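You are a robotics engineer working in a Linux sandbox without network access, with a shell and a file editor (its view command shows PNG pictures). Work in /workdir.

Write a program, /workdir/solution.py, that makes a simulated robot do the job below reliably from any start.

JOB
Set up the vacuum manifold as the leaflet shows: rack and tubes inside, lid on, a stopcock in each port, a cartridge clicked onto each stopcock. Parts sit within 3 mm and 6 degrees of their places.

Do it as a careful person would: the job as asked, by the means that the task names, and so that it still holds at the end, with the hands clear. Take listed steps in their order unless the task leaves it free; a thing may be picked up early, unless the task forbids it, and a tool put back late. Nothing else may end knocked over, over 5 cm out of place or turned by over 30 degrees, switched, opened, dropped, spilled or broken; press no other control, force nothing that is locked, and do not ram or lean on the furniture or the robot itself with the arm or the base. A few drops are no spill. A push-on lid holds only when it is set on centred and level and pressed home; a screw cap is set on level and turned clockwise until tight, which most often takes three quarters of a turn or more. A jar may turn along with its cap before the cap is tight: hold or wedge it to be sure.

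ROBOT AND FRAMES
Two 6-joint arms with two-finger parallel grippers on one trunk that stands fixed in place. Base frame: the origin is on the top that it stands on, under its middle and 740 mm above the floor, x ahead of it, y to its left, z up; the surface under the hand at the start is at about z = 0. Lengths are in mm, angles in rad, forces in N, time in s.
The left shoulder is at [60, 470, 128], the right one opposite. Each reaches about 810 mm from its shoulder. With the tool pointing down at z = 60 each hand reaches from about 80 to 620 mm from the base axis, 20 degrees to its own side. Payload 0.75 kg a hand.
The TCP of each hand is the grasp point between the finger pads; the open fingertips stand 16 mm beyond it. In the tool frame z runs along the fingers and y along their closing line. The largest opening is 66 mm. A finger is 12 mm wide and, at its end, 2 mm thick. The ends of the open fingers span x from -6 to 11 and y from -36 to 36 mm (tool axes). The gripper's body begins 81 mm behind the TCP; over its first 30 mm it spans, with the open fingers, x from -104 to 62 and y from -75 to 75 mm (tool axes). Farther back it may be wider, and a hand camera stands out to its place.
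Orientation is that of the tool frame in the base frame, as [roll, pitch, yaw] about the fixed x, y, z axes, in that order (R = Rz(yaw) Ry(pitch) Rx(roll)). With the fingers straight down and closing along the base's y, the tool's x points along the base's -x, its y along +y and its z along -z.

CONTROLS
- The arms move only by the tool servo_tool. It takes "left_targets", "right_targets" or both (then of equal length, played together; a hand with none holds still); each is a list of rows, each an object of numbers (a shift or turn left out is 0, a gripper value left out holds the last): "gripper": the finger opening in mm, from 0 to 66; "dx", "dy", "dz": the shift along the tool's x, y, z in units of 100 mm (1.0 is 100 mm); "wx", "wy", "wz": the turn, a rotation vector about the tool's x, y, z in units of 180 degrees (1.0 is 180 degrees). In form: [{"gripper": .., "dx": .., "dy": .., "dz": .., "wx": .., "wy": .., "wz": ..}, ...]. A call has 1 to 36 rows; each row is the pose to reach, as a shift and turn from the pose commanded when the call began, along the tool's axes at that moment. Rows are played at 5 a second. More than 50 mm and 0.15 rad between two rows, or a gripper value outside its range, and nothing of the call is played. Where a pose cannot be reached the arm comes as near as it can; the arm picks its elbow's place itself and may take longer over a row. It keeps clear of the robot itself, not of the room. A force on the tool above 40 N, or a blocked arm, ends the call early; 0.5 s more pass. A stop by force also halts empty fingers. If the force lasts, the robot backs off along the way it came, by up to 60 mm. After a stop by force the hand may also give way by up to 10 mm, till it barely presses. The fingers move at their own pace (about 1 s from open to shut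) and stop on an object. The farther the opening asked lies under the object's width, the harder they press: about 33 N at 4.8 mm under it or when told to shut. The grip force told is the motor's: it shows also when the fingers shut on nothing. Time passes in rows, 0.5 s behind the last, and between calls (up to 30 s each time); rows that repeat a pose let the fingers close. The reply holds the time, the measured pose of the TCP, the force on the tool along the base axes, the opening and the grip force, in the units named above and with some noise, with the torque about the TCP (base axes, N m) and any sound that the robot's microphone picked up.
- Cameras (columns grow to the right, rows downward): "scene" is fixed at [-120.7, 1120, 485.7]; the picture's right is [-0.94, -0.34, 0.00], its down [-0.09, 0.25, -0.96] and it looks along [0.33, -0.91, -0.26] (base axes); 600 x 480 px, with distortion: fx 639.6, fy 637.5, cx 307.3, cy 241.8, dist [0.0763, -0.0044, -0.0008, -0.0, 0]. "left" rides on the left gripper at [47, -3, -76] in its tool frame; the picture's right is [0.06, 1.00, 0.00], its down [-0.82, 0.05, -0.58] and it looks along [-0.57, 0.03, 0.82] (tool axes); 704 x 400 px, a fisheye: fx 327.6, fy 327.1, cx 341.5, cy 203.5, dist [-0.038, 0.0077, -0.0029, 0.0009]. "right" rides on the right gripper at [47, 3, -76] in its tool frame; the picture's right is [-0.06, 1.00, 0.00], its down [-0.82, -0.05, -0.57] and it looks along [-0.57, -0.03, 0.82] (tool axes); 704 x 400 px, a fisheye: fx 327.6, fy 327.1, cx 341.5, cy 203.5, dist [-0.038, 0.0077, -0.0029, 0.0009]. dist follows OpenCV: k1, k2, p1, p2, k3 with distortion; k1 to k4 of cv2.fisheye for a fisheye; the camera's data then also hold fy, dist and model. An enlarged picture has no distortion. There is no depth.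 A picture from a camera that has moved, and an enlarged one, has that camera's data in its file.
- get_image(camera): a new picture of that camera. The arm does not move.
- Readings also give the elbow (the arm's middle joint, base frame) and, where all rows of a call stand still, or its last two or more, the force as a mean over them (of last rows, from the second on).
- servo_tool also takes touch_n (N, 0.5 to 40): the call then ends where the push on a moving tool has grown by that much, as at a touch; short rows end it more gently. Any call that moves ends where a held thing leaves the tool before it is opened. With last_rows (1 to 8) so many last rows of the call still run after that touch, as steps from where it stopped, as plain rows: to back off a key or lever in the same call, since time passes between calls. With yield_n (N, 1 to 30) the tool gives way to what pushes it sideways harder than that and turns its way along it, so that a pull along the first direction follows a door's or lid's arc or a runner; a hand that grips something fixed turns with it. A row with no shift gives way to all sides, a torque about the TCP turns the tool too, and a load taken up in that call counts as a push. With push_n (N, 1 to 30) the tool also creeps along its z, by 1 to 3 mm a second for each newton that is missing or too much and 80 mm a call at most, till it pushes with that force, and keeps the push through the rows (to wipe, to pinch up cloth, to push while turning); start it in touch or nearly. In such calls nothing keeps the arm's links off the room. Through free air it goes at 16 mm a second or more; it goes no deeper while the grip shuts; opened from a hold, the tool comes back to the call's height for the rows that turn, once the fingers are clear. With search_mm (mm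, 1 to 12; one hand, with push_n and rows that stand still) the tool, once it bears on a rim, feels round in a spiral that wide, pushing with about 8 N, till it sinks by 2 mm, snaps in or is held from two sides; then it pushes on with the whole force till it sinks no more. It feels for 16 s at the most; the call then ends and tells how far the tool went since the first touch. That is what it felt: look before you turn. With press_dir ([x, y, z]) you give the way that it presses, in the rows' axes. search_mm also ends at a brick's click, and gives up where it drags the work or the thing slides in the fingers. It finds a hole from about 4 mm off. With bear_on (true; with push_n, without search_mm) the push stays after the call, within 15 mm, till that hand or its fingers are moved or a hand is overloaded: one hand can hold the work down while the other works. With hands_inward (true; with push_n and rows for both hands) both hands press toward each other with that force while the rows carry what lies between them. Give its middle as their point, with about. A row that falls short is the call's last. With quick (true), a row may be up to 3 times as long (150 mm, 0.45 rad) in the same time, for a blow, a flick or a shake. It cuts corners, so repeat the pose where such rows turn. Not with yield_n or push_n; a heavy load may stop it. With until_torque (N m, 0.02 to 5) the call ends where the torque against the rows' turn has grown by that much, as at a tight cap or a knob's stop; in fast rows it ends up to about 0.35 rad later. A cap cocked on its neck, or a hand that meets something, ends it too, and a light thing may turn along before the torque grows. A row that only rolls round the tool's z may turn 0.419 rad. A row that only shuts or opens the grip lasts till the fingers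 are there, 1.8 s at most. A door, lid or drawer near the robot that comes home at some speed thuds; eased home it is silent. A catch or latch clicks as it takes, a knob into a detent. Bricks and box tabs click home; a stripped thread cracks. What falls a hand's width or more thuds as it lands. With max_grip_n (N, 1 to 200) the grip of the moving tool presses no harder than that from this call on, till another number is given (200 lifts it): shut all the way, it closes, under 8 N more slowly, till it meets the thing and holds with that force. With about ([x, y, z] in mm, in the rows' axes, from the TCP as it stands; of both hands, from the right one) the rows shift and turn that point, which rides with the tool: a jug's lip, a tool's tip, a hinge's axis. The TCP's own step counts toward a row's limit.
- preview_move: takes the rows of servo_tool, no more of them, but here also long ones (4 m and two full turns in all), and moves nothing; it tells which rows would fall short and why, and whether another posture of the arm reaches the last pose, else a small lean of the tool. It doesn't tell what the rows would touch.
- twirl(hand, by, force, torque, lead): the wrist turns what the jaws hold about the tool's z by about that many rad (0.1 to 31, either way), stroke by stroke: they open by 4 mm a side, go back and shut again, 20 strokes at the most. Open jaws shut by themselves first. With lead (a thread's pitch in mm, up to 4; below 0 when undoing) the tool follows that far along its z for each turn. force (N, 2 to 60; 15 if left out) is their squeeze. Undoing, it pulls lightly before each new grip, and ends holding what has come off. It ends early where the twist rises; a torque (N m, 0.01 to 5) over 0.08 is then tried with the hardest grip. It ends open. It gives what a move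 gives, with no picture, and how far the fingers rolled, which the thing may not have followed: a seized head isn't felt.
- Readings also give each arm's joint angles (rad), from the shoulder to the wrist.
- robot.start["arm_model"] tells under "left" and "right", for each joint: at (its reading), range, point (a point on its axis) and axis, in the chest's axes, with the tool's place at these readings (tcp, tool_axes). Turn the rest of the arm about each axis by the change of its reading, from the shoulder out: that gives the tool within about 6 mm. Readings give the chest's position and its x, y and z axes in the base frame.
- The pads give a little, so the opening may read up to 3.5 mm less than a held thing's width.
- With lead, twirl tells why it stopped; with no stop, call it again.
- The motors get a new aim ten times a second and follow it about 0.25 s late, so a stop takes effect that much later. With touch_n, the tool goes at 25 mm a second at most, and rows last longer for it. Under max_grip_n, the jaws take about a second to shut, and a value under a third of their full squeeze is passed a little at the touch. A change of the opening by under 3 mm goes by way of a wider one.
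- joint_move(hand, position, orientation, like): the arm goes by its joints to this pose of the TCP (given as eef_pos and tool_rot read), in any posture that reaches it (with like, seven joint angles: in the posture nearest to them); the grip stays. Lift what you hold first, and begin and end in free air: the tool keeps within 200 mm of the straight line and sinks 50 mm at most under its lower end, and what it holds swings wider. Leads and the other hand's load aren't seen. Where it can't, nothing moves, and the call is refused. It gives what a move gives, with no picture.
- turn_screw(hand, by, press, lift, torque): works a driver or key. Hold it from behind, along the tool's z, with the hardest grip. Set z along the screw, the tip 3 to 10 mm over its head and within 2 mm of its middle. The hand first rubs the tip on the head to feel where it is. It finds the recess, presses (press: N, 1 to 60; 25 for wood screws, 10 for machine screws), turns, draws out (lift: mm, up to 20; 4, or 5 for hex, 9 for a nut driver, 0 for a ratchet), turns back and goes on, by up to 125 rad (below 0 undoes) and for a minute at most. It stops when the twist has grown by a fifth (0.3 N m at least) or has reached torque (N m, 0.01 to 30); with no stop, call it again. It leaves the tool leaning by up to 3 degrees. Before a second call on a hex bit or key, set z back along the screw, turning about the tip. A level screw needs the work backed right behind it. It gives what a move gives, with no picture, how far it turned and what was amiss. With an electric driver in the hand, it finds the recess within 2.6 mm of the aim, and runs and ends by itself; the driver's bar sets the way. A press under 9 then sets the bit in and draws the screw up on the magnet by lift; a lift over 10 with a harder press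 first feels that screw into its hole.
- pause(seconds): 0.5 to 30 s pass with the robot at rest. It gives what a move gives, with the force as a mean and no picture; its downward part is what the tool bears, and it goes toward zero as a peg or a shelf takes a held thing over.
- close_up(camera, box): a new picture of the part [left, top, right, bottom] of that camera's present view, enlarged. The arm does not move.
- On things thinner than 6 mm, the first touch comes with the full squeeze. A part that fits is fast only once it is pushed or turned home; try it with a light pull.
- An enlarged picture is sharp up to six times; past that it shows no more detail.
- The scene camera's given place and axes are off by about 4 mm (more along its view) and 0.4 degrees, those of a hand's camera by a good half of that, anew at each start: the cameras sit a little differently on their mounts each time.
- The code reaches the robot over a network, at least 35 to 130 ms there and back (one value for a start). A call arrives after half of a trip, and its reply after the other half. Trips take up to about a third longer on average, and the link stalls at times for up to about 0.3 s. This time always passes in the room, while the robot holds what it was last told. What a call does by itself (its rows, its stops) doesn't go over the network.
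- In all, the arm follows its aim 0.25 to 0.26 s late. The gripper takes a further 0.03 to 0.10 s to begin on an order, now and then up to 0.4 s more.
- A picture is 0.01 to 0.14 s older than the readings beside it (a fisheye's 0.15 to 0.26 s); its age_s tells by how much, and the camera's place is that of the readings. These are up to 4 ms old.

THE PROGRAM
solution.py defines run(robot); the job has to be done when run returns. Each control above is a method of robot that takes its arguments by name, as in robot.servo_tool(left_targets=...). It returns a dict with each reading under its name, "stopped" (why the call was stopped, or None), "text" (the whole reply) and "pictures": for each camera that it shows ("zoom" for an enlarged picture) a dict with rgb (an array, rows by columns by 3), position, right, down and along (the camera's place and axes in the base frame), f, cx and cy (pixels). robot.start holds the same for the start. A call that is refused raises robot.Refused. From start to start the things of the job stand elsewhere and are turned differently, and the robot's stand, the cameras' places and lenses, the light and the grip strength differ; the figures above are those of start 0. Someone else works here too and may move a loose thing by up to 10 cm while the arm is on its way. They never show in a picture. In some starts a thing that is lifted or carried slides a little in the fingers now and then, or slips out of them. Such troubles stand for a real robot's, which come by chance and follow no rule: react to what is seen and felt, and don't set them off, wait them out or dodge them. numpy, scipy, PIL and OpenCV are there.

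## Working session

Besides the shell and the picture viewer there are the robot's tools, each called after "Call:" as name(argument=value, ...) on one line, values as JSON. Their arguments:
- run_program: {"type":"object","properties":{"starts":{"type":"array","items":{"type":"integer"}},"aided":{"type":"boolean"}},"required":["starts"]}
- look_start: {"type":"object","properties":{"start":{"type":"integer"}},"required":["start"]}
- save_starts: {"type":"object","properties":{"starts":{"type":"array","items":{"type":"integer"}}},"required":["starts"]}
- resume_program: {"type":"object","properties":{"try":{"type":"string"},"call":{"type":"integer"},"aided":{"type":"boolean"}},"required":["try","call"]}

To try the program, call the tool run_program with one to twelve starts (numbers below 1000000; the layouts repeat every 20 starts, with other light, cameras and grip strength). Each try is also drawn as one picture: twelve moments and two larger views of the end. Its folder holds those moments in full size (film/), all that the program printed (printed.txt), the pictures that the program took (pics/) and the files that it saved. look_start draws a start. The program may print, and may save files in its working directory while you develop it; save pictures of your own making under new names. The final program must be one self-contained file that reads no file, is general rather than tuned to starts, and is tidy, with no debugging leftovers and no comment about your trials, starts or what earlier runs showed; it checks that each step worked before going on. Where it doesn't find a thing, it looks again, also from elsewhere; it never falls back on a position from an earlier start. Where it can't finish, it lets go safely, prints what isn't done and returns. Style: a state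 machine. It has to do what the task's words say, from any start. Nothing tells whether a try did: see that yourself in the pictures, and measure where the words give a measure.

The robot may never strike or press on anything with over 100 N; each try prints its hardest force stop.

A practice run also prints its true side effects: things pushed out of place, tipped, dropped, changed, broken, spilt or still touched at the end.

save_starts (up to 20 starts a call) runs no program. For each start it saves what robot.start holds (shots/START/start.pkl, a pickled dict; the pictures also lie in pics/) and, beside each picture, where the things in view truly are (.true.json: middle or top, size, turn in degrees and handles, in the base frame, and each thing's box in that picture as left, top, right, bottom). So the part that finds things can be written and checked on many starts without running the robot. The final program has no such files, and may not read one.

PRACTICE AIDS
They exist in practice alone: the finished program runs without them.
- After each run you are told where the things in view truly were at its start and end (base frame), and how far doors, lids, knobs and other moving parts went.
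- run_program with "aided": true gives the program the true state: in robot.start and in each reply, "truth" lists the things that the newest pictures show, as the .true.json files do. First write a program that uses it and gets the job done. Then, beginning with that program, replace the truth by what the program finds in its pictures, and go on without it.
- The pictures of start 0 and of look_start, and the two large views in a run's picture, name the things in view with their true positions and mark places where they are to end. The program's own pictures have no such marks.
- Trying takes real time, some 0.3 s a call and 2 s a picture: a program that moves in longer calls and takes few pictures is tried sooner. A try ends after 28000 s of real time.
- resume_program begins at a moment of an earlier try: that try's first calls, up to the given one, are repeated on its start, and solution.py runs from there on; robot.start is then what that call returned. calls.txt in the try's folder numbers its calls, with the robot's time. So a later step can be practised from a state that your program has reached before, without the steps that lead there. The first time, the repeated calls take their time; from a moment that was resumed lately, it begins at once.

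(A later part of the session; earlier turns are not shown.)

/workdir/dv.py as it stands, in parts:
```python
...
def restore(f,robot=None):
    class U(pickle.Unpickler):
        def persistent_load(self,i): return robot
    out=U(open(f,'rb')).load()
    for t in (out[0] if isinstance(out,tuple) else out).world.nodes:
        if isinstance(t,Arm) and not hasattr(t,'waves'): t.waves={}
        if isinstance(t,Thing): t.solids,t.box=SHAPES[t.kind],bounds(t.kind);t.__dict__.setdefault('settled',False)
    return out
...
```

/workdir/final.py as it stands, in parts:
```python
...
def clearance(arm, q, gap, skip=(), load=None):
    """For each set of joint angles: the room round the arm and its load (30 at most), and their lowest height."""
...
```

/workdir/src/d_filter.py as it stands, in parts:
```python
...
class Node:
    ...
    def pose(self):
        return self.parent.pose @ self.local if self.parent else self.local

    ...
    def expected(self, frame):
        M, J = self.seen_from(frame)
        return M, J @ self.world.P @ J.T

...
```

Call:
run_program(starts=[116,117,118,119,120,121,122,123], aided=true)

```text
start 116: the program ran to its end; ended at 1319 s after 512 calls; force stops 0; side effects: none; picture: runs/034_start116/film.png
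truly, at the start (base frame, mm): vacuum tank middle [196.0, 2.0, 61.0], turned -70.0 degrees; collection rack middle [268.0, 285.0, 52.0], turned -63.0 degrees; collection tube middle [364.0, 337.0, 49.0], turned -90.0 degrees; collection tube middle [364.0, 275.0, 49.0], turned -90.0 degrees; collection tube middle [364.0, 213.0, 49.0], turned -90.0 degrees; collection tube middle [449.0, 337.0, 49.0], turned -90.0 degrees; collection tube middle [449.0, 275.0, 49.0], turned -90.0 degrees; collection tube middle [449.0, 213.0, 49.0], turned -90.0 degrees; manifold lid middle [241.0, -273.0, 24.0], turned -90.0 degrees; stopcock middle [431.0, -44.0, 19.0], turned -135.0 degrees; stopcock middle [384.0, 66.0, 19.0], turned -3.0 degrees; stopcock middle [332.0, -343.0, 23.0], turned -12.0 degrees; stopcock middle [398.0, -252.0, 9.0], turned 95.0 degrees; stopcock middle [541.0, -382.0, 19.0], turned 87.0 degrees; stopcock middle [278.0, -416.0, 19.0], turned 23.0 degrees; extraction cartridge middle [411.0, -110.0, 8.0], turned -50.0 degrees
truly, at the end (base frame, mm): vacuum tank middle [196.0, 2.0, 61.0], turned -70.0 degrees; collection rack middle [205.0, 7.0, 63.0], turned -70.0 degrees; collection tube middle [198.0, 28.0, 64.0], turned -160.0 degrees; collection tube middle [187.0, 56.0, 64.0], turned -160.0 degrees; collection tube middle [233.0, -70.0, 64.0], turned -160.0 degrees; collection tube middle [223.0, -43.0, 64.0], turned -160.0 degrees; collection tube middle [213.0, -13.0, 64.0], turned -160.0 degrees; collection tube middle [176.0, 83.0, 64.0], turned -160.0 degrees; manifold lid middle [205.0, 5.0, 134.0], turned -70.0 degrees; stopcock middle [173.0, 81.0, 151.0], turned -70.0 degrees; stopcock middle [183.0, 53.0, 151.0], turned -71.0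 degrees; stopcock middle [193.0, 24.0, 151.0], turned -70.0 degrees; stopcock middle [208.0, -17.0, 151.0], turned -71.0 degrees; stopcock middle [229.0, -73.0, 151.0], turned -72.0 degrees; stopcock middle [219.0, -45.0, 151.0], turned -71.0 degrees; extraction cartridge middle [233.0, -72.0, 198.0], turned -15.0 degrees
cpu 408 [1, 6, 1, 6, 5] troubles 17

start 117: the program ran to its end; ended at 2121 s after 881 calls; force stops 0; side effects: none; picture: runs/034_start117/film.png
truly, at the start (base frame, mm): vacuum tank middle [304.0, 16.0, 61.0], turned -87.0 degrees; collection rack middle [200.0, 270.0, 52.0], turned -90.0 degrees; collection tube middle [315.0, 332.0, 49.0], turned -90.0 degrees; collection tube middle [315.0, 270.0, 49.0], turned -90.0 degrees; collection tube middle [315.0, 208.0, 49.0], turned -90.0 degrees; collection tube middle [400.0, 332.0, 49.0], turned -90.0 degrees; collection tube middle [400.0, 270.0, 49.0], turned -90.0 degrees; collection tube middle [400.0, 208.0, 49.0], turned -90.0 degrees; manifold lid middle [195.0, -280.0, 24.0], turned -90.0 degrees; stopcock middle [189.0, 35.0, 19.0], turned -109.0 degrees; stopcock middle [434.0, -173.0, 23.0], turned -179.0 degrees; stopcock middle [425.0, 50.0, 19.0], turned 109.0 degrees; stopcock middle [477.0, -436.0, 19.0], turned 90.0 degrees; stopcock middle [93.0, -226.0, 7.0], turned 86.0 degrees; stopcock middle [276.0, -228.0, 23.0], turned -11.0 degrees; extraction cartridge middle [284.0, -430.0, 8.0], turned 55.0 degrees
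truly, at the end (base frame, mm): vacuum tank middle [304.0, 16.0, 61.0], turned -87.0 degrees; collection rack middle [314.0, 17.0, 63.0], turned -86.0 degrees; collection tube middle [314.0, 39.0, 64.0], turned 168.0 degrees; collection tube middle [311.0, 69.0, 64.0], turned 160.0 degrees; collection tube middle [309.0, 100.0, 64.0], turned -176.0 degrees; collection tube middle [320.0, -65.0, 64.0], turned -177.0 degrees; collection tube middle [319.0, -34.0, 64.0], turned -177.0 degrees; collection tube middle [316.0, -4.0, 64.0], turned 171.0 degrees; manifold lid middle [313.0, 16.0, 134.0], turned 94.0 degrees; stopcock middle [308.0, 38.0, 151.0], turned -86.0 degrees; stopcock middle [312.0, -36.0, 151.0], turned -88.0 degrees; stopcock middle [306.0, 68.0, 151.0], turned -87.0 degrees; stopcock middle [314.0, -66.0, 151.0], turned -86.0 degrees; stopcock middle [304.0, 98.0, 151.0], turned -89.0 degrees; stopcock middle [311.0, -6.0, 151.0], turned -83.0 degrees; extraction cartridge middle [312.0, 38.0, 198.0], turned 53.0 degrees
cpu 472 [1, 6, 1, 6, 6] troubles 8

start 118: the program ran to its end; ended at 1222 s after 478 calls; force stops 12, the hardest at 62 N; side effects: none; picture: runs/034_start118/film.png
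truly, at the start (base frame, mm): vacuum tank middle [182.0, 7.0, 61.0], turned -109.0 degrees; collection rack middle [178.0, 280.0, 52.0], turned -78.0 degrees; collection tube middle [265.0, 332.0, 49.0], turned -90.0 degrees; collection tube middle [265.0, 270.0, 49.0], turned -90.0 degrees; collection tube middle [265.0, 208.0, 49.0], turned -90.0 degrees; collection tube middle [350.0, 332.0, 49.0], turned -90.0 degrees; collection tube middle [350.0, 270.0, 49.0], turned -90.0 degrees; collection tube middle [350.0, 208.0, 49.0], turned -90.0 degrees; manifold lid middle [145.0, -280.0, 24.0], turned -90.0 degrees; stopcock middle [556.0, -276.0, 19.0], turned 0.0 degrees; stopcock middle [327.0, -25.0, 19.0], turned 117.0 degrees; stopcock middle [324.0, 61.0, 19.0], turned -133.0 degrees; stopcock middle [347.0, -523.0, 19.0], turned 67.0 degrees; stopcock middle [395.0, -249.0, 23.0], turned 76.0 degrees; stopcock middle [7.0, -294.0, 19.0], turned -145.0 degrees; extraction cartridge middle [290.0, -358.0, 12.0], turned 177.0 degrees
truly, at the end (base frame, mm): vacuum tank middle [182.0, 6.0, 61.0], turned -109.0 degrees; collection rack middle [190.0, 3.0, 63.0], turned -110.0 degrees; collection tube middle [218.0, 80.0, 64.0], turned 160.0 degrees; collection tube middle [198.0, 24.0, 64.0], turned 160.0 degrees; collection tube middle [208.0, 52.0, 64.0], turned -19.0 degrees; collection tube middle [163.0, -75.0, 64.0], turned 160.0 degrees; collection tube middle [173.0, -46.0, 64.0], turned 160.0 degrees; collection tube middle [183.0, -18.0, 64.0], turned 160.0 degrees; manifold lid middle [191.0, 3.0, 134.0], turned 71.0 degrees; stopcock middle [574.0, -303.0, 5.0], turned -31.0 degrees; stopcock middle [180.0, -16.0, 151.0], turned -113.0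 degrees; stopcock middle [205.0, 54.0, 151.0], turned -109.0 degrees; stopcock middle [195.0, 25.0, 151.0], turned -109.0 degrees; stopcock middle [215.0, 82.0, 151.0], turned -110.0 degrees; stopcock middle [170.0, -44.0, 151.0], turned -109.0 degrees; extraction cartridge middle [290.0, -358.0, 12.0], turned 177.0 degrees
cpu 267 [1, 6, 1, 5, 0] troubles 18

start 119: the program ran to its end; ended at 1768 s after 720 calls; force stops 0; side effects: none; picture: runs/034_start119/film.png
truly, at the start (base frame, mm): vacuum tank middle [216.0, 12.0, 61.0], turned 166.0 degrees; collection rack middle [175.0, 275.0, 52.0], turned -93.0 degrees; collection tube middle [293.0, 332.0, 49.0], turned -93.0 degrees; collection tube middle [290.0, 270.0, 49.0], turned -93.0 degrees; collection tube middle [287.0, 208.0, 49.0], turned -93.0 degrees; collection tube middle [378.0, 328.0, 49.0], turned -93.0 degrees; collection tube middle [375.0, 266.0, 49.0], turned -93.0 degrees; collection tube middle [372.0, 204.0, 49.0], turned -93.0 degrees; manifold lid middle [245.0, -280.0, 24.0], turned -90.0 degrees; stopcock middle [451.0, -40.0, 19.0], turned 167.0 degrees; stopcock middle [487.0, -220.0, 23.0], turned 145.0 degrees; stopcock middle [420.0, -53.0, 19.0], turned 2.0 degrees; stopcock middle [316.0, -331.0, 23.0], turned -122.0 degrees; stopcock middle [553.0, -338.0, 19.0], turned -154.0 degrees; stopcock middle [239.0, -111.0, 19.0], turned -126.0 degrees; extraction cartridge middle [465.0, 38.0, 9.0], turned -98.0 degrees
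truly, at the end (base frame, mm): vacuum tank middle [216.0, 12.0, 61.0], turned 166.0 degrees; collection rack middle [213.0, 2.0, 63.0], turned 166.0 degrees; collection tube middle [293.0, -20.0, 64.0], turned 76.0 degrees; collection tube middle [192.0, 7.0, 64.0], turned -104.0 degrees; collection tube middle [163.0, 14.0, 64.0], turned -104.0 degrees; collection tube middle [235.0, -5.0, 64.0], turned -93.0 degrees; collection tube middle [264.0, -11.0, 64.0], turned -105.0 degrees; collection tube middle [135.0, 22.0, 64.0], turned -104.0 degrees; manifold lid middle [213.0, 2.0, 134.0], turned -14.0 degrees; stopcock middle [192.0, 11.0, 151.0], turned 165.0 degrees; stopcock middle [264.0, -7.0, 151.0], turned 165.0 degrees; stopcock middle [293.0, -15.0, 151.0], turned 164.0 degrees; stopcock middle [134.0, 26.0, 151.0], turned 165.0 degrees; stopcock middle [163.0, 19.0, 151.0], turned 166.0 degrees; stopcock middle [235.0, 0.0, 151.0], turned 166.0 degrees; extraction cartridge middle [292.0, -18.0, 198.0], turned 40.0 degrees
cpu 418 [1, 6, 1, 6, 6] troubles 6

start 120: the program ran to its end; ended at 1471 s after 595 calls; force stops 0; side effects: none; picture: runs/034_start120/film.png
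truly, at the start (base frame, mm): vacuum tank middle [281.0, 13.0, 61.0], turned -87.0 degrees; collection rack middle [174.0, 279.0, 52.0], turned -93.0 degrees; collection tube middle [293.0, 335.0, 49.0], turned -93.0 degrees; collection tube middle [289.0, 273.0, 49.0], turned -93.0 degrees; collection tube middle [286.0, 211.0, 49.0], turned -93.0 degrees; collection tube middle [377.0, 330.0, 49.0], turned -93.0 degrees; collection tube middle [374.0, 268.0, 49.0], turned -93.0 degrees; collection tube middle [371.0, 206.0, 49.0], turned -93.0 degrees; manifold lid middle [195.0, -280.0, 24.0], turned -90.0 degrees; stopcock middle [430.0, 72.0, 19.0], turned -172.0 degrees; stopcock middle [405.0, -465.0, 19.0], turned -166.0 degrees; stopcock middle [454.0, -10.0, 19.0], turned 162.0 degrees; stopcock middle [568.0, -374.0, 19.0], turned -7.0 degrees; stopcock middle [191.0, -94.0, 19.0], turned 79.0 degrees; stopcock middle [445.0, -149.0, 19.0], turned -94.0 degrees; extraction cartridge middle [49.0, -107.0, 9.0], turned -32.0 degrees
truly, at the end (base frame, mm): vacuum tank middle [281.0, 13.0, 61.0], turned -87.0 degrees; collection rack middle [290.0, 14.0, 63.0], turned -87.0 degrees; collection tube middle [286.0, 95.0, 64.0], turned -177.0 degrees; collection tube middle [290.0, 35.0, 64.0], turned -177.0 degrees; collection tube middle [288.0, 65.0, 64.0], turned -177.0 degrees; collection tube middle [292.0, -38.0, 64.0], turned -119.0 degrees; collection tube middle [292.0, -9.0, 64.0], turned -176.0 degrees; collection tube middle [295.0, -68.0, 64.0], turned -177.0 degrees; manifold lid middle [291.0, 13.0, 134.0], turned 93.0 degrees; stopcock middle [282.0, 94.0, 151.0], turned -86.0 degrees; stopcock middle [289.0, -40.0, 151.0], turned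 -88.0 degrees; stopcock middle [284.0, 64.0, 151.0], turned -87.0 degrees; stopcock middle [290.0, -69.0, 151.0], turned -88.0 degrees; stopcock middle [287.0, -9.0, 151.0], turned -86.0 degrees; stopcock middle [286.0, 35.0, 151.0], turned -90.0 degrees; extraction cartridge middle [293.0, -39.0, 198.0], turned -105.0 degrees
cpu 336 [1, 6, 1, 6, 6] troubles 1

start 121: the program ran to its end; ended at 1671 s after 668 calls; force stops 0; side effects: none; picture: runs/034_start121/film.png
truly, at the start (base frame, mm): vacuum tank middle [334.0, -5.0, 61.0], turned -87.0 degrees; collection rack middle [155.0, 2.0, 48.0], turned -78.0 degrees; collection tube middle [363.0, 332.0, 49.0], turned -89.0 degrees; collection tube middle [364.0, 270.0, 49.0], turned -89.0 degrees; collection tube middle [365.0, 208.0, 49.0], turned -89.0 degrees; collection tube middle [448.0, 333.0, 49.0], turned -89.0 degrees; collection tube middle [449.0, 271.0, 49.0], turned -89.0 degrees; collection tube middle [450.0, 209.0, 49.0], turned -89.0 degrees; manifold lid middle [245.0, -280.0, 24.0], turned -90.0 degrees; stopcock middle [451.0, 46.0, 19.0], turned -142.0 degrees; stopcock middle [76.0, -149.0, 19.0], turned 59.0 degrees; stopcock middle [447.0, -127.0, 19.0], turned 83.0 degrees; stopcock middle [241.0, -36.0, 19.0], turned 27.0 degrees; stopcock middle [321.0, -284.0, 23.0], turned 68.0 degrees; stopcock middle [485.0, -334.0, 23.0], turned -63.0 degrees; extraction cartridge middle [446.0, 109.0, 9.0], turned -85.0 degrees
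truly, at the end (base frame, mm): vacuum tank middle [334.0, -5.0, 61.0], turned -87.0 degrees; collection rack middle [343.0, -5.0, 63.0], turned -87.0 degrees; collection tube middle [342.0, 17.0, 64.0], turned 162.0 degrees; collection tube middle [340.0, 47.0, 64.0], turned -147.0 degrees; collection tube middle [338.0, 76.0, 64.0], turned -177.0 degrees; collection tube middle [346.0, -57.0, 64.0], turned -176.0 degrees; collection tube middle [349.0, -87.0, 64.0], turned -6.0 degrees; manifold lid middle [343.0, -5.0, 134.0], turned 93.0 degrees; stopcock middle [336.0, 47.0, 151.0], turned -87.0 degrees; stopcock middle [342.0, -57.0, 151.0], turned -87.0 degrees; stopcock middle [340.0, -27.0, 151.0], turned -87.0 degrees; stopcock middle [335.0, 77.0, 151.0], turned -86.0 degrees; stopcock middle [344.0, -87.0, 151.0], turned -87.0 degrees; stopcock middle [338.0, 17.0, 151.0], turned -88.0 degrees; extraction cartridge middle [342.0, 17.0, 198.0], turned -58.0 degrees; extraction cartridge middle [340.0, 47.0, 198.0], turned 8.0 degrees
cpu 349 [1, 6, 1, 6, 6] troubles 0

start 122: the program ran to its end; ended at 1569 s after 637 calls; force stops 0; side effects: none; picture: runs/034_start122/film.png
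truly, at the start (base frame, mm): vacuum tank middle [190.0, -66.0, 61.0], turned -174.0 degrees; collection rack middle [250.0, 270.0, 52.0], turned -90.0 degrees; collection tube middle [365.0, 332.0, 49.0], turned -90.0 degrees; collection tube middle [365.0, 270.0, 49.0], turned -90.0 degrees; collection tube middle [365.0, 208.0, 49.0], turned -90.0 degrees; collection tube middle [450.0, 332.0, 49.0], turned -90.0 degrees; collection tube middle [450.0, 270.0, 49.0], turned -90.0 degrees; collection tube middle [450.0, 208.0, 49.0], turned -90.0 degrees; manifold lid middle [245.0, -280.0, 24.0], turned -90.0 degrees; stopcock middle [482.0, -42.0, 19.0], turned 29.0 degrees; stopcock middle [420.0, -30.0, 19.0], turned 145.0 degrees; stopcock middle [138.0, -303.0, 5.0], turned -85.0 degrees; stopcock middle [131.0, -284.0, 19.0], turned 72.0 degrees; stopcock middle [332.0, -249.0, 23.0], turned -17.0 degrees; stopcock middle [447.0, -467.0, 19.0], turned 56.0 degrees; extraction cartridge middle [416.0, 39.0, 9.0], turned -5.0 degrees
truly, at the end (base frame, mm): vacuum tank middle [190.0, -66.0, 61.0], turned -174.0 degrees; collection rack middle [191.0, -76.0, 63.0], turned -174.0 degrees; collection tube middle [169.0, -79.0, 64.0], turned -85.0 degrees; collection tube middle [110.0, -84.0, 64.0], turned 116.0 degrees; collection tube middle [139.0, -82.0, 64.0], turned -95.0 degrees; collection tube middle [273.0, -68.0, 64.0], turned -105.0 degrees; collection tube middle [243.0, -70.0, 64.0], turned -124.0 degrees; collection tube middle [214.0, -73.0, 64.0], turned 127.0 degrees; manifold lid middle [190.0, -76.0, 134.0], turned 6.0 degrees; stopcock middle [271.0, -63.0, 151.0], turned -174.0 degrees; stopcock middle [168.0, -74.0, 151.0], turned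 -175.0 degrees; stopcock middle [108.0, -80.0, 151.0], turned -176.0 degrees; stopcock middle [242.0, -66.0, 151.0], turned -176.0 degrees; stopcock middle [139.0, -77.0, 151.0], turned -176.0 degrees; stopcock middle [212.0, -69.0, 151.0], turned -174.0 degrees; extraction cartridge middle [272.0, -67.0, 198.0], turned 147.0 degrees
cpu 349 [1, 6, 1, 6, 6] troubles 0

start 123: the program ran to its end; ended at 1579 s after 618 calls; force stops 0; side effects: none; picture: runs/034_start123/film.png
truly, at the start (base frame, mm): vacuum tank middle [335.0, -5.0, 61.0], turned -90.0 degrees; collection rack middle [234.0, 278.0, 52.0], turned -97.0 degrees; collection tube middle [356.0, 325.0, 49.0], turned -97.0 degrees; collection tube middle [348.0, 263.0, 49.0], turned -97.0 degrees; collection tube middle [340.0, 202.0, 49.0], turned -97.0 degrees; collection tube middle [440.0, 314.0, 49.0], turned -97.0 degrees; collection tube middle [432.0, 252.0, 49.0], turned -97.0 degrees; collection tube middle [424.0, 191.0, 49.0], turned -97.0 degrees; manifold lid middle [245.0, -280.0, 24.0], turned -90.0 degrees; stopcock middle [214.0, 46.0, 19.0], turned -118.0 degrees; stopcock middle [485.0, -241.0, 9.0], turned -92.0 degrees; stopcock middle [251.0, -3.0, 19.0], turned 38.0 degrees; stopcock middle [521.0, -526.0, 19.0], turned 160.0 degrees; stopcock middle [432.0, -129.0, 19.0], turned -168.0 degrees; stopcock middle [349.0, -148.0, 19.0], turned -32.0 degrees; extraction cartridge middle [604.0, -295.0, 9.0], turned -133.0 degrees
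truly, at the end (base frame, mm): vacuum tank middle [335.0, -5.0, 61.0], turned -90.0 degrees; collection rack middle [345.0, -6.0, 63.0], turned 90.0 degrees; collection tube middle [345.0, 76.0, 64.0], turned 180.0 degrees; collection tube middle [345.0, -88.0, 64.0], turned 0.0 degrees; collection tube middle [345.0, 46.0, 64.0], turned 180.0 degrees; collection tube middle [346.0, 16.0, 64.0], turned 153.0 degrees; manifold lid middle [344.0, -6.0, 134.0], turned 90.0 degrees; stopcock middle [340.0, 47.0, 151.0], turned -91.0 degrees; stopcock middle [340.0, -27.0, 151.0], turned -91.0 degrees; stopcock middle [340.0, 76.0, 151.0], turned -91.0 degrees; stopcock middle [340.0, -58.0, 151.0], turned -87.0 degrees; stopcock middle [341.0, -88.0, 151.0], turned -90.0 degrees; stopcock middle [340.0, 16.0, 151.0], turned -91.0 degrees; extraction cartridge middle [344.0, 76.0, 198.0], turned -99.0 degrees; extraction cartridge middle [344.0, 46.0, 198.0], turned -46.0 degrees; extraction cartridge middle [344.0, -88.0, 198.0], turned 39.0 degrees
cpu 338 [1, 6, 1, 6, 6] troubles 0
```

```bash
cd /workdir; ls runs | grep 034; for s in 116 117 118 119 120; do echo == $s; grep -v TEXT runs/034_start$s/log.txt | grep -E '^!!|STOP|FOUND|Error' | sort | uniq -c | sort -rn | head -12; done
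```

```text
034_start116
034_start117
034_start118
034_start119
034_start120
034_start121
034_start122
034_start123
== 116
     17 !! choose: no way to move a cartridge
      1 FOUND [1, 1, 1, 1, 1, 1, 6, 6, 6]
      1 !! not done: 1 of 6 cartridge(s) not seen in place
== 117
      7 !! press: the stopcock has missed its seat
      2 !! the stopcock did not go in
      1 FOUND [1, 1, 1, 1, 1, 1, 6, 3, 5]
      1 !! miss: the stopcock did not show where it was
== 118
      5 !! grasp: the fingers missed the stopcock
      1 FOUND [1, 1, 1, 1, 1, 1, 6, 5, 6]
      1 !! the stopcock did not go in
      1 !! not done: 6 of 6 cartridge(s) not seen in place
      1 !! not done: 1 of 6 stopcock(s) not seen in place
      1 !! miss: the stopcock did not show where it was
      1 !! approach: the right arm stopped: stopped in row 9 (right hand): the force on the tool passed its limit at 47 N (the readings are from after the stop); the commanded pose is now the measured one
      1 !! approach: the right arm stopped: stopped in row 8 (right hand): the force on the tool passed its limit at 50 N (the readings are from after the stop); the commanded pose is now the measured one
      1 !! approach: the right arm stopped: stopped in row 5 (right hand): the force on the tool passed its limit at 54 N (the readings are from after the stop); the commanded pose is now the measured one
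      1 !! approach: the right arm stopped: stopped in row 5 (right hand): the force on the tool passed its limit at 46 N (the readings are from after the stop); the commanded pose is now the measured one
      1 !! approach: the right arm stopped: stopped in row 5 (right hand): the force on the tool passed its limit at 40 N (the readings are from after the stop); the commanded pose is now the measured one
      1 !! approach: the right arm stopped: stopped in row 31 (right hand): the force on the tool passed its limit at 40 N (the readings are from after the stop); the commanded pose is now the measured one
== 119
      5 !! miss: the cartridge did not show where it was
      1 FOUND [1, 1, 1, 1, 1, 1, 6, 5, 6]
      1 !! grasp: the fingers missed the cartridge
== 120
      1 FOUND [1, 1, 1, 1, 1, 1, 6, 6, 6]
      1 !! miss: the cartridge did not show where it was
```

```bash
cd /workdir; grep -v TEXT runs/034_start118/log.txt | tail -110 | cut -c1-220
```

```text
    STOP stopped in row 31 (right hand): the force on the tool passed its limit at 40 N (the readings are from after the stop); the commanded pose is now the m
!! approach: the right arm stopped: stopped in row 31 (right hand): the force on the tool passed its limit at 40 N (the readings are from after the stop); the commanded pose is now the measured one
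c417 p136 1080s approach (90.6 4.2 157.8)(11.0 11.2 11.0) gap 18.0 
c418 p136 1080s recover 
c418 p136 1080s search 
c418 p136 1080s choose == stopcock at (557.5 -276.8 17.9) right cost 3.1 tilt 0 seat (-82.0 0.0 18.8) 
    STOP stopped in row 8 (right hand): the force on the tool passed its limit at 50 N (the readings are from after the stop); the commanded pose is now the me
!! approach: the right arm stopped: stopped in row 8 (right hand): the force on the tool passed its limit at 50 N (the readings are from after the stop); the commanded pose is now the measured one
c418 p136 1082s approach (200.4 -65.0 153.0)(23.3 6.6 45.2) gap 18.0 
c419 p136 1082s recover 
c419 p136 1082s search 
c419 p136 1082s choose == stopcock at (557.5 -276.8 17.9) right cost 3.4 tilt 15 seat (-82.0 0.0 18.8) 
    STOP stopped in row 3 (right hand): the force on the tool passed its limit at 40 N (the readings are from after the stop); the commanded pose is now the me
!! approach: the right arm stopped: stopped in row 3 (right hand): the force on the tool passed its limit at 40 N (the readings are from after the stop); the commanded pose is now the measured one
c419 p136 1084s approach (175.9 -64.8 168.9)(17.4 24.5 7.4) gap 18.0 
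c420 p136 1084s recover 
c420 p136 1084s search 
c420 p136 1084s choose == stopcock at (557.5 -276.8 17.9) right cost 3.9 tilt 30 seat (-82.0 0.0 18.8) 
    STOP stopped in row 5 (right hand): the force on the tool passed its limit at 54 N (the readings are from after the stop); the commanded pose is now the me
!! approach: the right arm stopped: stopped in row 5 (right hand): the force on the tool passed its limit at 54 N (the readings are from after the stop); the commanded pose is now the measured one
c420 p136 1086s approach (137.5 0.4 179.1)(-49.3 11.4 -143.1) gap 18.0 
c421 p136 1086s recover 
c421 p136 1086s search 
c421 p136 1086s choose == stopcock at (557.5 -276.8 17.9) right cost 3.6 tilt 0 seat (-82.0 0.0 18.8) 
    STOP stopped in row 5 (right hand): the force on the tool passed its limit at 40 N (the readings are from after the stop); the commanded pose is now the me
!! approach: the right arm stopped: stopped in row 5 (right hand): the force on the tool passed its limit at 40 N (the readings are from after the stop); the commanded pose is now the measured one
c421 p136 1088s approach (82.3 -6.1 139.6)(7.2 7.0 -7.9) gap 18.0 
c422 p136 1088s recover 
c422 p136 1088s search 
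c422 p136 1088s choose == stopcock at (557.5 -276.8 17.9) right cost 3.9 tilt 15 seat (-82.0 0.0 18.8) 
c422 p136 1093s approach (3.0 -9.1 85.1)(2.3 0.3 0.6) gap 65.9 stopc-0(c0.0l0.0s0) stopc-0(c0.0l0.0s0)
!! miss: the stopcock did not show where it was
c426 p138 1098s miss stopc-0(c0.0l0.0s0) stopc+8
c428 p139 1098s recover 
c428 p139 1098s search 
c428 p139 1098s choose == stopcock at (558.3 -313.4 10.4) right cost 13.2 tilt 75 seat (-82.0 0.0 18.8) 
    STOP stopped in row 9 (right hand): the force on the tool passed its limit at 47 N (the readings are from after the stop); the commanded pose is now the me
!! approach: the right arm stopped: stopped in row 9 (right hand): the force on the tool passed its limit at 47 N (the readings are from after the stop); the commanded pose is now the measured one
c428 p139 1102s approach (-13.1 -37.5 127.5)(-15.3 -7.6 -128.6) gap 65.9 
c429 p139 1102s recover 
c429 p139 1102s search 
c429 p139 1102s choose == stopcock at (558.3 -313.4 10.4) right cost 11.9 tilt 75 seat (-82.0 0.0 18.8) 
    STOP stopped in row 3 (right hand): the force on the tool passed its limit at 46 N (the readings are from after the stop); the commanded pose is now the me
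!! approach: the right arm stopped: stopped in row 3 (right hand): the force on the tool passed its limit at 46 N (the readings are from after the stop); the commanded pose is now the measured one
c429 p139 1104s approach (-13.0 -29.2 130.4)(-13.7 -9.1 -123.9) gap 65.9 
c430 p139 1104s recover 
c430 p139 1104s search 
c430 p139 1104s choose == stopcock at (558.3 -313.4 10.4) right cost 12.1 tilt 75 seat (-82.0 0.0 18.8) 
    STOP stopped in row 3 (right hand): the force on the tool passed its limit at 56 N (the readings are from after the stop); the commanded pose is now the me
!! approach: the right arm stopped: stopped in row 3 (right hand): the force on the tool passed its limit at 56 N (the readings are from after the stop); the commanded pose is now the measured one
c430 p139 1106s approach (-14.7 -19.8 130.7)(-11.8 -10.6 -118.7) gap 65.9 
c431 p139 1106s recover 
c431 p139 1106s search 
c431 p139 1106s choose == stopcock at (558.3 -313.4 10.4) right cost 12.1 tilt 75 seat (-82.0 0.0 18.8) 
    STOP stopped in row 3 (right hand): the force on the tool passed its limit at 61 N (the readings are from after the stop); the commanded pose is now the me
!! approach: the right arm stopped: stopped in row 3 (right hand): the force on the tool passed its limit at 61 N (the readings are from after the stop); the commanded pose is now the measured one
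c431 p139 1107s approach (-15.0 -13.7 131.2)(-10.2 -11.3 -113.6) gap 65.9 
c432 p139 1107s recover 
c432 p139 1107s search 
c432 p139 1107s choose == stopcock at (558.3 -313.4 10.4) right cost 14.4 tilt 75 seat (-82.0 0.0 18.8) 
    STOP stopped in row 3 (right hand): the force on the tool passed its limit at 62 N (the readings are from after the stop); the commanded pose is now the me
!! approach: the right arm stopped: stopped in row 3 (right hand): the force on the tool passed its limit at 62 N (the readings are from after the stop); the commanded pose is now the measured one
c432 p139 1109s approach (-18.1 -5.4 131.0)(-8.0 -12.4 -106.7) gap 65.9 
c433 p139 1109s recover 
c433 p139 1109s search 
c433 p139 1109s choose == stopcock at (558.3 -313.4 10.4) right cost 17.3 tilt 75 seat (-82.0 0.0 18.8) 
    STOP stopped in row 5 (right hand): the force on the tool passed its limit at 46 N (the readings are from after the stop); the commanded pose is now the me
!! approach: the right arm stopped: stopped in row 5 (right hand): the force on the tool passed its limit at 46 N (the readings are from after the stop); the commanded pose is now the measured one
c433 p139 1111s approach (-15.8 6.7 132.6)(-4.9 -12.3 -89.8) gap 65.9 
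c434 p139 1111s recover 
c434 p139 1111s search 
c434 p139 1111s choose == stopcock at (558.3 -313.4 10.4) right cost 15.0 tilt 75 seat (-82.0 0.0 18.8) 
c434 p139 1118s approach (11.1 5.2 77.4)(-1.5 0.1 0.9) gap 22.2 stopc+9
c438 p140 1122s close_in (8.2 3.6 30.3)(-1.5 -0.1 1.0) gap 22.2 stopc+9
!! grasp: the fingers missed the stopcock
c440 p141 1127s grasp (9.0 5.7 7.6)(-1.4 0.1 0.7) gap 0.0 
c442 p141 1132s recover 
c444 p141 1132s search 
c444 p141 1132s choose == stopcock at (558.2 -313.3 10.5) right cost 13.3 tilt 75 seat (-82.0 0.0 18.8) 
    STOP stopped in row 12 (right hand): the force on the tool passed its limit at 46 N (the readings are from after the stop); the commanded pose is now the m
!! approach: the right arm stopped: stopped in row 12 (right hand): the force on the tool passed its limit at 46 N (the readings are from after the stop); the commanded pose is now the measured one
c444 p141 1136s approach (-5.0 -18.5 104.1)(0.3 2.7 133.6) gap 22.0 
c445 p141 1136s recover 
c445 p141 1136s search 
c445 p141 1136s choose == stopcock at (558.2 -313.3 10.5) right cost 10.0 tilt 75 seat (-82.0 0.0 18.8) 
c445 p141 1140s approach (18.3 -13.6 90.3)(-51.3 10.5 55.8) gap 66.0 stopc-3(c0.0l0.0s11) stopc-2(c0.0l0.0s4)
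c449 p143 1140s choose == stopcock at (568.3 -311.5 4.2) right cost 28.4 tilt 60 seat (19.0 95.0 7.0) RELAY 
c449 p143 1157s approach (-7.8 -5.3 78.3)(2.4 -0.3 1.9) gap 22.5 stopc+8
c453 p144 1160s close_in (-7.1 -3.3 32.4)(-0.8 3.5 -0.8) gap 22.5 stopc+8
!! grasp: the fingers missed the stopcock
c455 p145 1167s grasp (-12.0 -5.7 8.4)(1.2 -1.4 0.4) gap 0.0 
c457 p145 1172s recover 
c459 p145 1172s search 
c459 p145 1172s choose == stopcock at (570.3 -311.4 3.3) right cost 11.1 tilt 90 seat (336.0 -34.8 9.5) RELAY cpu7 
c459 p145 1186s approach (-2.1 -0.6 81.9)(-0.8 -3.6 -0.7) gap 12.8 stopc+8
c463 p146 1189s close_in (-1.2 -2.6 34.4)(0.9 -0.6 -0.1) gap 12.8 stopc+9
!! grasp: the fingers missed the stopcock
c465 p147 1195s grasp (-7.9 -0.4 15.8)(1.0 -1.0 0.4) gap 0.3 
c467 p147 1200s recover 
c469 p147 1200s search 
c469 p147 1200s choose == stopcock at (573.8 -309.9 4.1) right cost 16.2 tilt 60 seat (19.0 95.0 7.0) RELAY 
c469 p147 1208s approach (-7.8 -1.8 76.5)(1.2 -1.8 0.3) gap 21.7 stopc+8
c473 p148 1211s close_in (-4.0 -2.2 31.5)(0.3 -0.9 0.6) gap 21.7 stopc+8
!! grasp: the fingers missed the stopcock
c475 p149 1217s grasp (-8.0 -4.3 8.4)(0.9 -0.8 0.5) gap 0.0 
c477 p149 1217s give_up 
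c477 p149 1222s finish 
!! not done: 1 of 6 stopcock(s) not seen in place
!! not done: 6 of 6 cartridge(s) not seen in place
c478 p149 1222s report 
```

```bash
cd /workdir; grep -v TEXT runs/034_start118/log.txt | tail -150 | head -44 | cut -c1-220; sed -n '395,480p' runs/034_start118/calls.txt | cut -c1-200 | head -40
```

```text
c343 p115 896s insert (0.5 -0.8 0.1)(-0.1 0.1 0.1) 
c345 p115 900s press (0.6 0.4 -2.4)(-0.1 0.3 0.2) stopc*+7 lid+8
c348 p116 906s release (0.4 -0.6 -2.2)(-0.1 0.3 0.2) 
c350 p116 906s check (1.1 0.2 -1.7)(-0.3 -0.3 -2.1) lid+6 stopc+8
c351 p117 906s choose == stopcock at (558.4 -275.7 17.4) right cost 2.7 tilt 0 seat (-52.0 0.0 18.8) 
c351 p117 920s approach (10.8 0.9 90.3)(1.2 1.2 -4.0) gap 22.0 stopc+8
c355 p118 924s close_in (-7.3 -7.9 41.5)(1.3 0.5 -0.3) gap 22.0 stopc+8
!! grasp: the fingers missed the stopcock
c357 p119 931s grasp (-11.7 -5.8 8.3)(0.5 0.1 1.1) gap 0.0 
c359 p119 936s recover 
c361 p119 947s search 
c364 p120 947s search 
c364 p120 947s choose == stopcock at (395.1 -248.7 21.8) right cost 3.2 tilt 15 seat (82.0 0.0 18.8) 
c364 p120 960s approach (-1.8 -1.1 71.3)(0.1 -0.5 -0.1) gap 22.8 stopc+8 cartr+8
c368 p121 962s close_in (1.6 -1.1 24.2)(0.0 -0.2 0.1) gap 22.8 stopc+8
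c370 p122 968s grasp (0.3 0.1 -0.4)(-0.1 -0.1 0.0) gap 10.8 
c372 p122 972s lift (0.9 0.1 -0.5)(0.0 -0.3 0.6) gap 10.7 stopc*+8
c374 p123 979s carry (2.0 2.9 29.9)(-0.1 -0.3 0.0) stopc*+8 lid+10 stopc+8
c376 p124 983s align (-0.5 2.5 18.6)(0.0 0.2 0.1) stopc*+8 stopc+8 lid+10
c378 p125 991s insert (0.7 -0.3 3.0)(0.1 -0.3 -0.0) 
c380 p125 994s press (-0.1 0.2 3.2)(-0.1 0.4 0.1) stopc*+8 stopc+8 lid+10
!! the stopcock did not go in
c383 p126 994s jammed 
c383 p126 998s align (-0.1 1.1 19.2)(0.2 0.3 -0.2) stopc*+8 stopc+8 lid+10
c385 p127 1008s insert (1.1 -0.8 2.9)(-0.2 -0.4 -0.1) 
c389 p127 1012s press (0.7 0.2 -0.6)(-0.3 -0.3 0.0) stopc*+8 stopc+8 lid+10
c392 p128 1018s release (0.2 -0.8 -0.9)(-0.3 -0.2 -0.1) 
c394 p128 1018s check (0.6 0.2 -0.7)(0.1 -0.7 -0.0) stopc+8 stopc+8 lid+10
c395 p129 1018s choose == stopcock at (7.4 -294.5 16.4) right cost 3.1 tilt 45 seat (-52.0 0.0 18.8) 
c395 p129 1031s approach (0.3 1.4 68.8)(0.2 0.1 -0.3) gap 22.6 stopc+8
c399 p130 1034s close_in (0.9 -0.0 26.7)(-0.2 0.3 0.0) gap 22.6 stopc+8
c401 p131 1039s grasp (0.6 0.0 0.9)(-0.1 0.2 0.1) gap 11.2 
c403 p131 1044s lift (0.8 -0.6 1.9)(0.5 -1.3 1.2) gap 11.1 stopc*+8
c405 p132 1049s carry (0.1 -0.3 26.6)(-0.3 0.1 0.5) stopc*+8 lid+10
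c407 p133 1052s align (-1.9 -0.4 18.6)(-0.1 0.2 -0.1) stopc*+8 lid+10
c409 p134 1060s insert (2.0 -0.4 1.7)(-0.2 -0.1 0.2) 
c411 p134 1064s press (0.3 1.4 -1.7)(0.5 0.0 0.1) stopc*+8
c414 p135 1070s release (1.8 -0.1 -0.5)(0.5 -0.1 0.0) 
c416 p135 1070s check (0.4 0.4 -0.8)(0.3 -0.2 0.6) stopc+8 stopc+7 lid+9
c417 p136 1070s choose == stopcock at (557.5 -276.8 17.9) right cost 2.7 tilt 0 seat (-82.0 0.0 18.8) 
    STOP stopped in row 31 (right hand): the force on the tool passed its limit at 40 N (the readings are from after the stop); the commanded pose is now the m
!! approach: the right arm stopped: stopped in row 31 (right hand): the force on the tool passed its limit at 40 N (the readings are from after the stop); the commanded pose is now the measured one
c417 p136 1080s approach (90.6 4.2 157.8)(11.0 11.2 11.0) gap 18.0 
c418 p136 1080s recover 
395 1018.6 s close_up
396 1026.8 s servo_tool
397 1028.5 s servo_tool
398 1028.6 s close_up
399 1030.6 s servo_tool
400 1033.6 s servo_tool
401 1033.7 s close_up
402 1037.6 s servo_tool
403 1039.0 s servo_tool
404 1043.6 s servo_tool
405 1043.8 s close_up
406 1049.2 s servo_tool
407 1049.3 s close_up
408 1052.5 s servo_tool
409 1052.6 s close_up
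410 1056.5 s servo_tool
411 1060.3 s servo_tool
412 1063.0 s servo_tool
413 1064.1 s servo_tool
414 1064.2 s close_up
415 1066.8 s servo_tool
416 1070.5 s servo_tool
417 1070.7 s close_up
418 1079.6 s servo_tool
419 1082.3 s servo_tool
420 1084.0 s servo_tool
421 1086.2 s servo_tool
422 1088.2 s servo_tool
423 1091.0 s servo_tool
424 1092.7 s servo_tool
425 1092.8 s close_up
426 1094.0 s close_up
427 1098.0 s servo_tool
428 1098.2 s close_up
429 1102.2 s servo_tool
430 1103.9 s servo_tool
431 1105.5 s servo_tool
432 1107.2 s servo_tool
433 1108.9 s servo_tool
434 1110.9 s servo_tool
```

View /workdir/runs/034_start118/film.png

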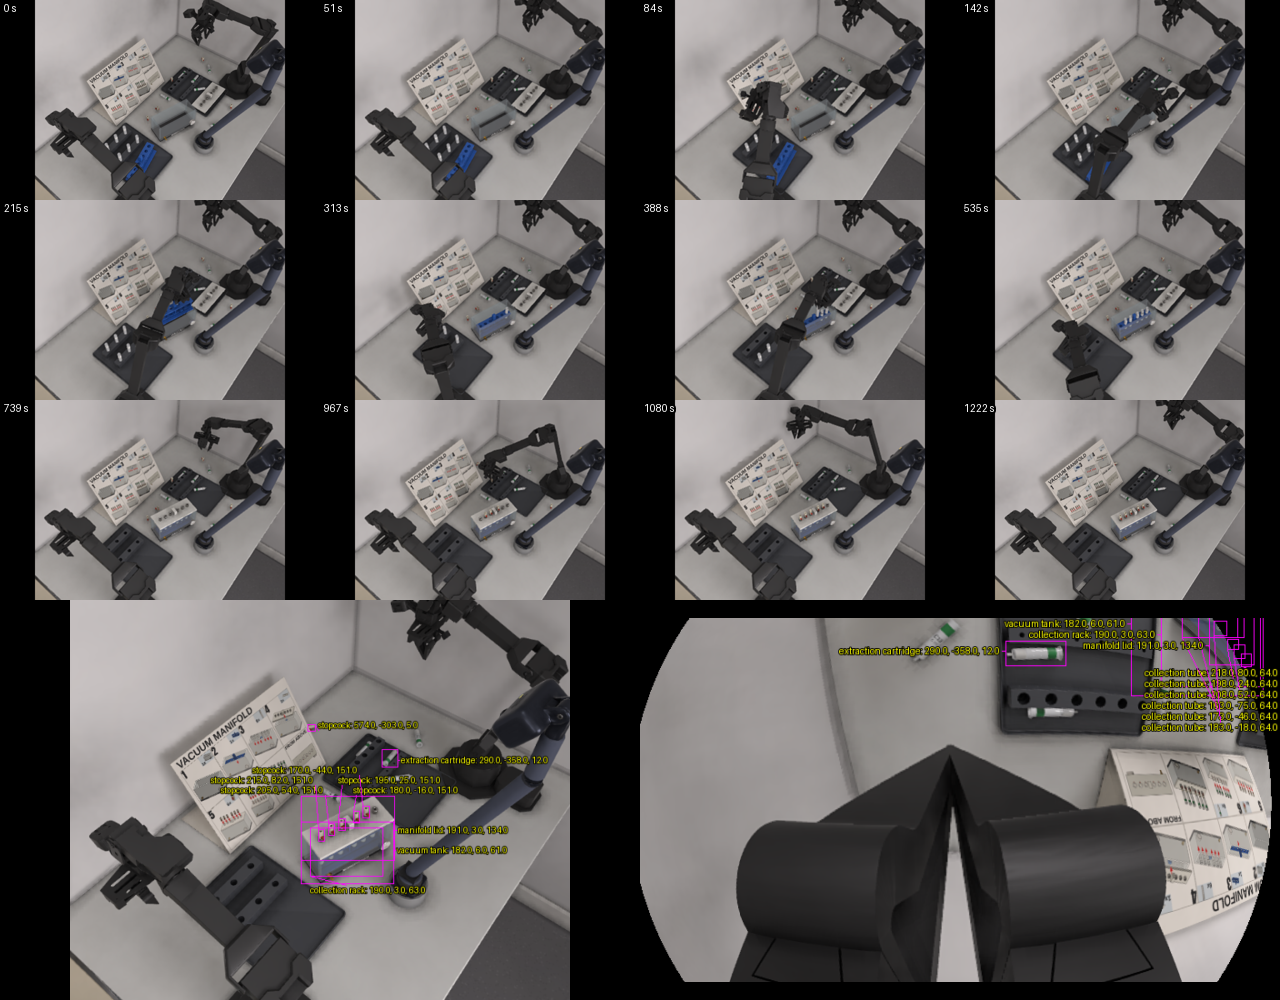

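```bash
cd /workdir; ls runs/034_start118/film; cat see.py; cat > /tmp/q.py <<'EOF'
from harness import *
import sys
for c in (355,357,418,419,420,429,440,442,455,465):
    f=f'runs/034_start118/st/c{c:04d}.pkl'
    job,name,n=restore(f);a=job.arms[1]
    L=job.world.the('leaflet')
    print(c,name,'tcp',a.pose[:3,3],'z',a.pose[:3,2],'x',a.pose[:3,0],'q',a.q,'force',a.force,'room',clearance(a,a.q[None],a.gap)[0],'noleaf',clearance(a,a.q[None],a.gap,(L,))[0])
print(L.pose, L.expected(None)[1].diagonal()**.5, L.corners)
EOF
PYTHONPATH=. python /tmp/q.py
```

```text
00_0s.png
01_51s.png
02_84s.png
03_142s.png
04_215s.png
05_313s.png
06_388s.png
07_535s.png
08_739s.png
09_967s.png
10_1080s.png
11_1222s.png
from harness import *
def see(run,ii,cols=3,k=.85,raw=False):
    fs=[]
    for i in ii:
        job,a,p,pic=shot(run,i);w=job.world
        if not raw: w.update(pic)
        f=f'/tmp/o{len(fs):02d}.png';cv2.imwrite(f,draw(p['rgb'],pic,w,k));fs.append(f)
    mont(fs,cols,'v/a.png',1,[str(i) for i in ii])
if __name__=='__main__':
    ii=[int(x) for x in sys.argv[2].split(',')];see(sys.argv[1],ii,min(len(ii),3 if len(ii)<7 else 4),.85 if len(ii)<7 else .64,len(sys.argv)>3)Traceback (most recent call last):
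  File "/tmp/q.py", line 1, in <module>
    from harness import *
  File "/workdir/harness.py", line 1, in <module>
    from dv import *
  File "/workdir/dv.py", line 2, in <module>
    for _f in sorted(glob.glob(os.environ.get('SRC','/workdir/src')+'/[a-y]_*.py')): exec(compile(open(_f).read(),_f,'exec'))
                                                                                     ~~~~^^^^^^^^^^^^^^^^^^^^^^^^^^^^^^^^^^^^
  File "/workdir/src/a_geo.py", line 12, in <module>
    import cv2
ModuleNotFoundError: No module named 'cv2'
```

```bash
cd /workdir; python see.py 034_start118 117,118,137,138,141,143 
```

```text
(no output)
```

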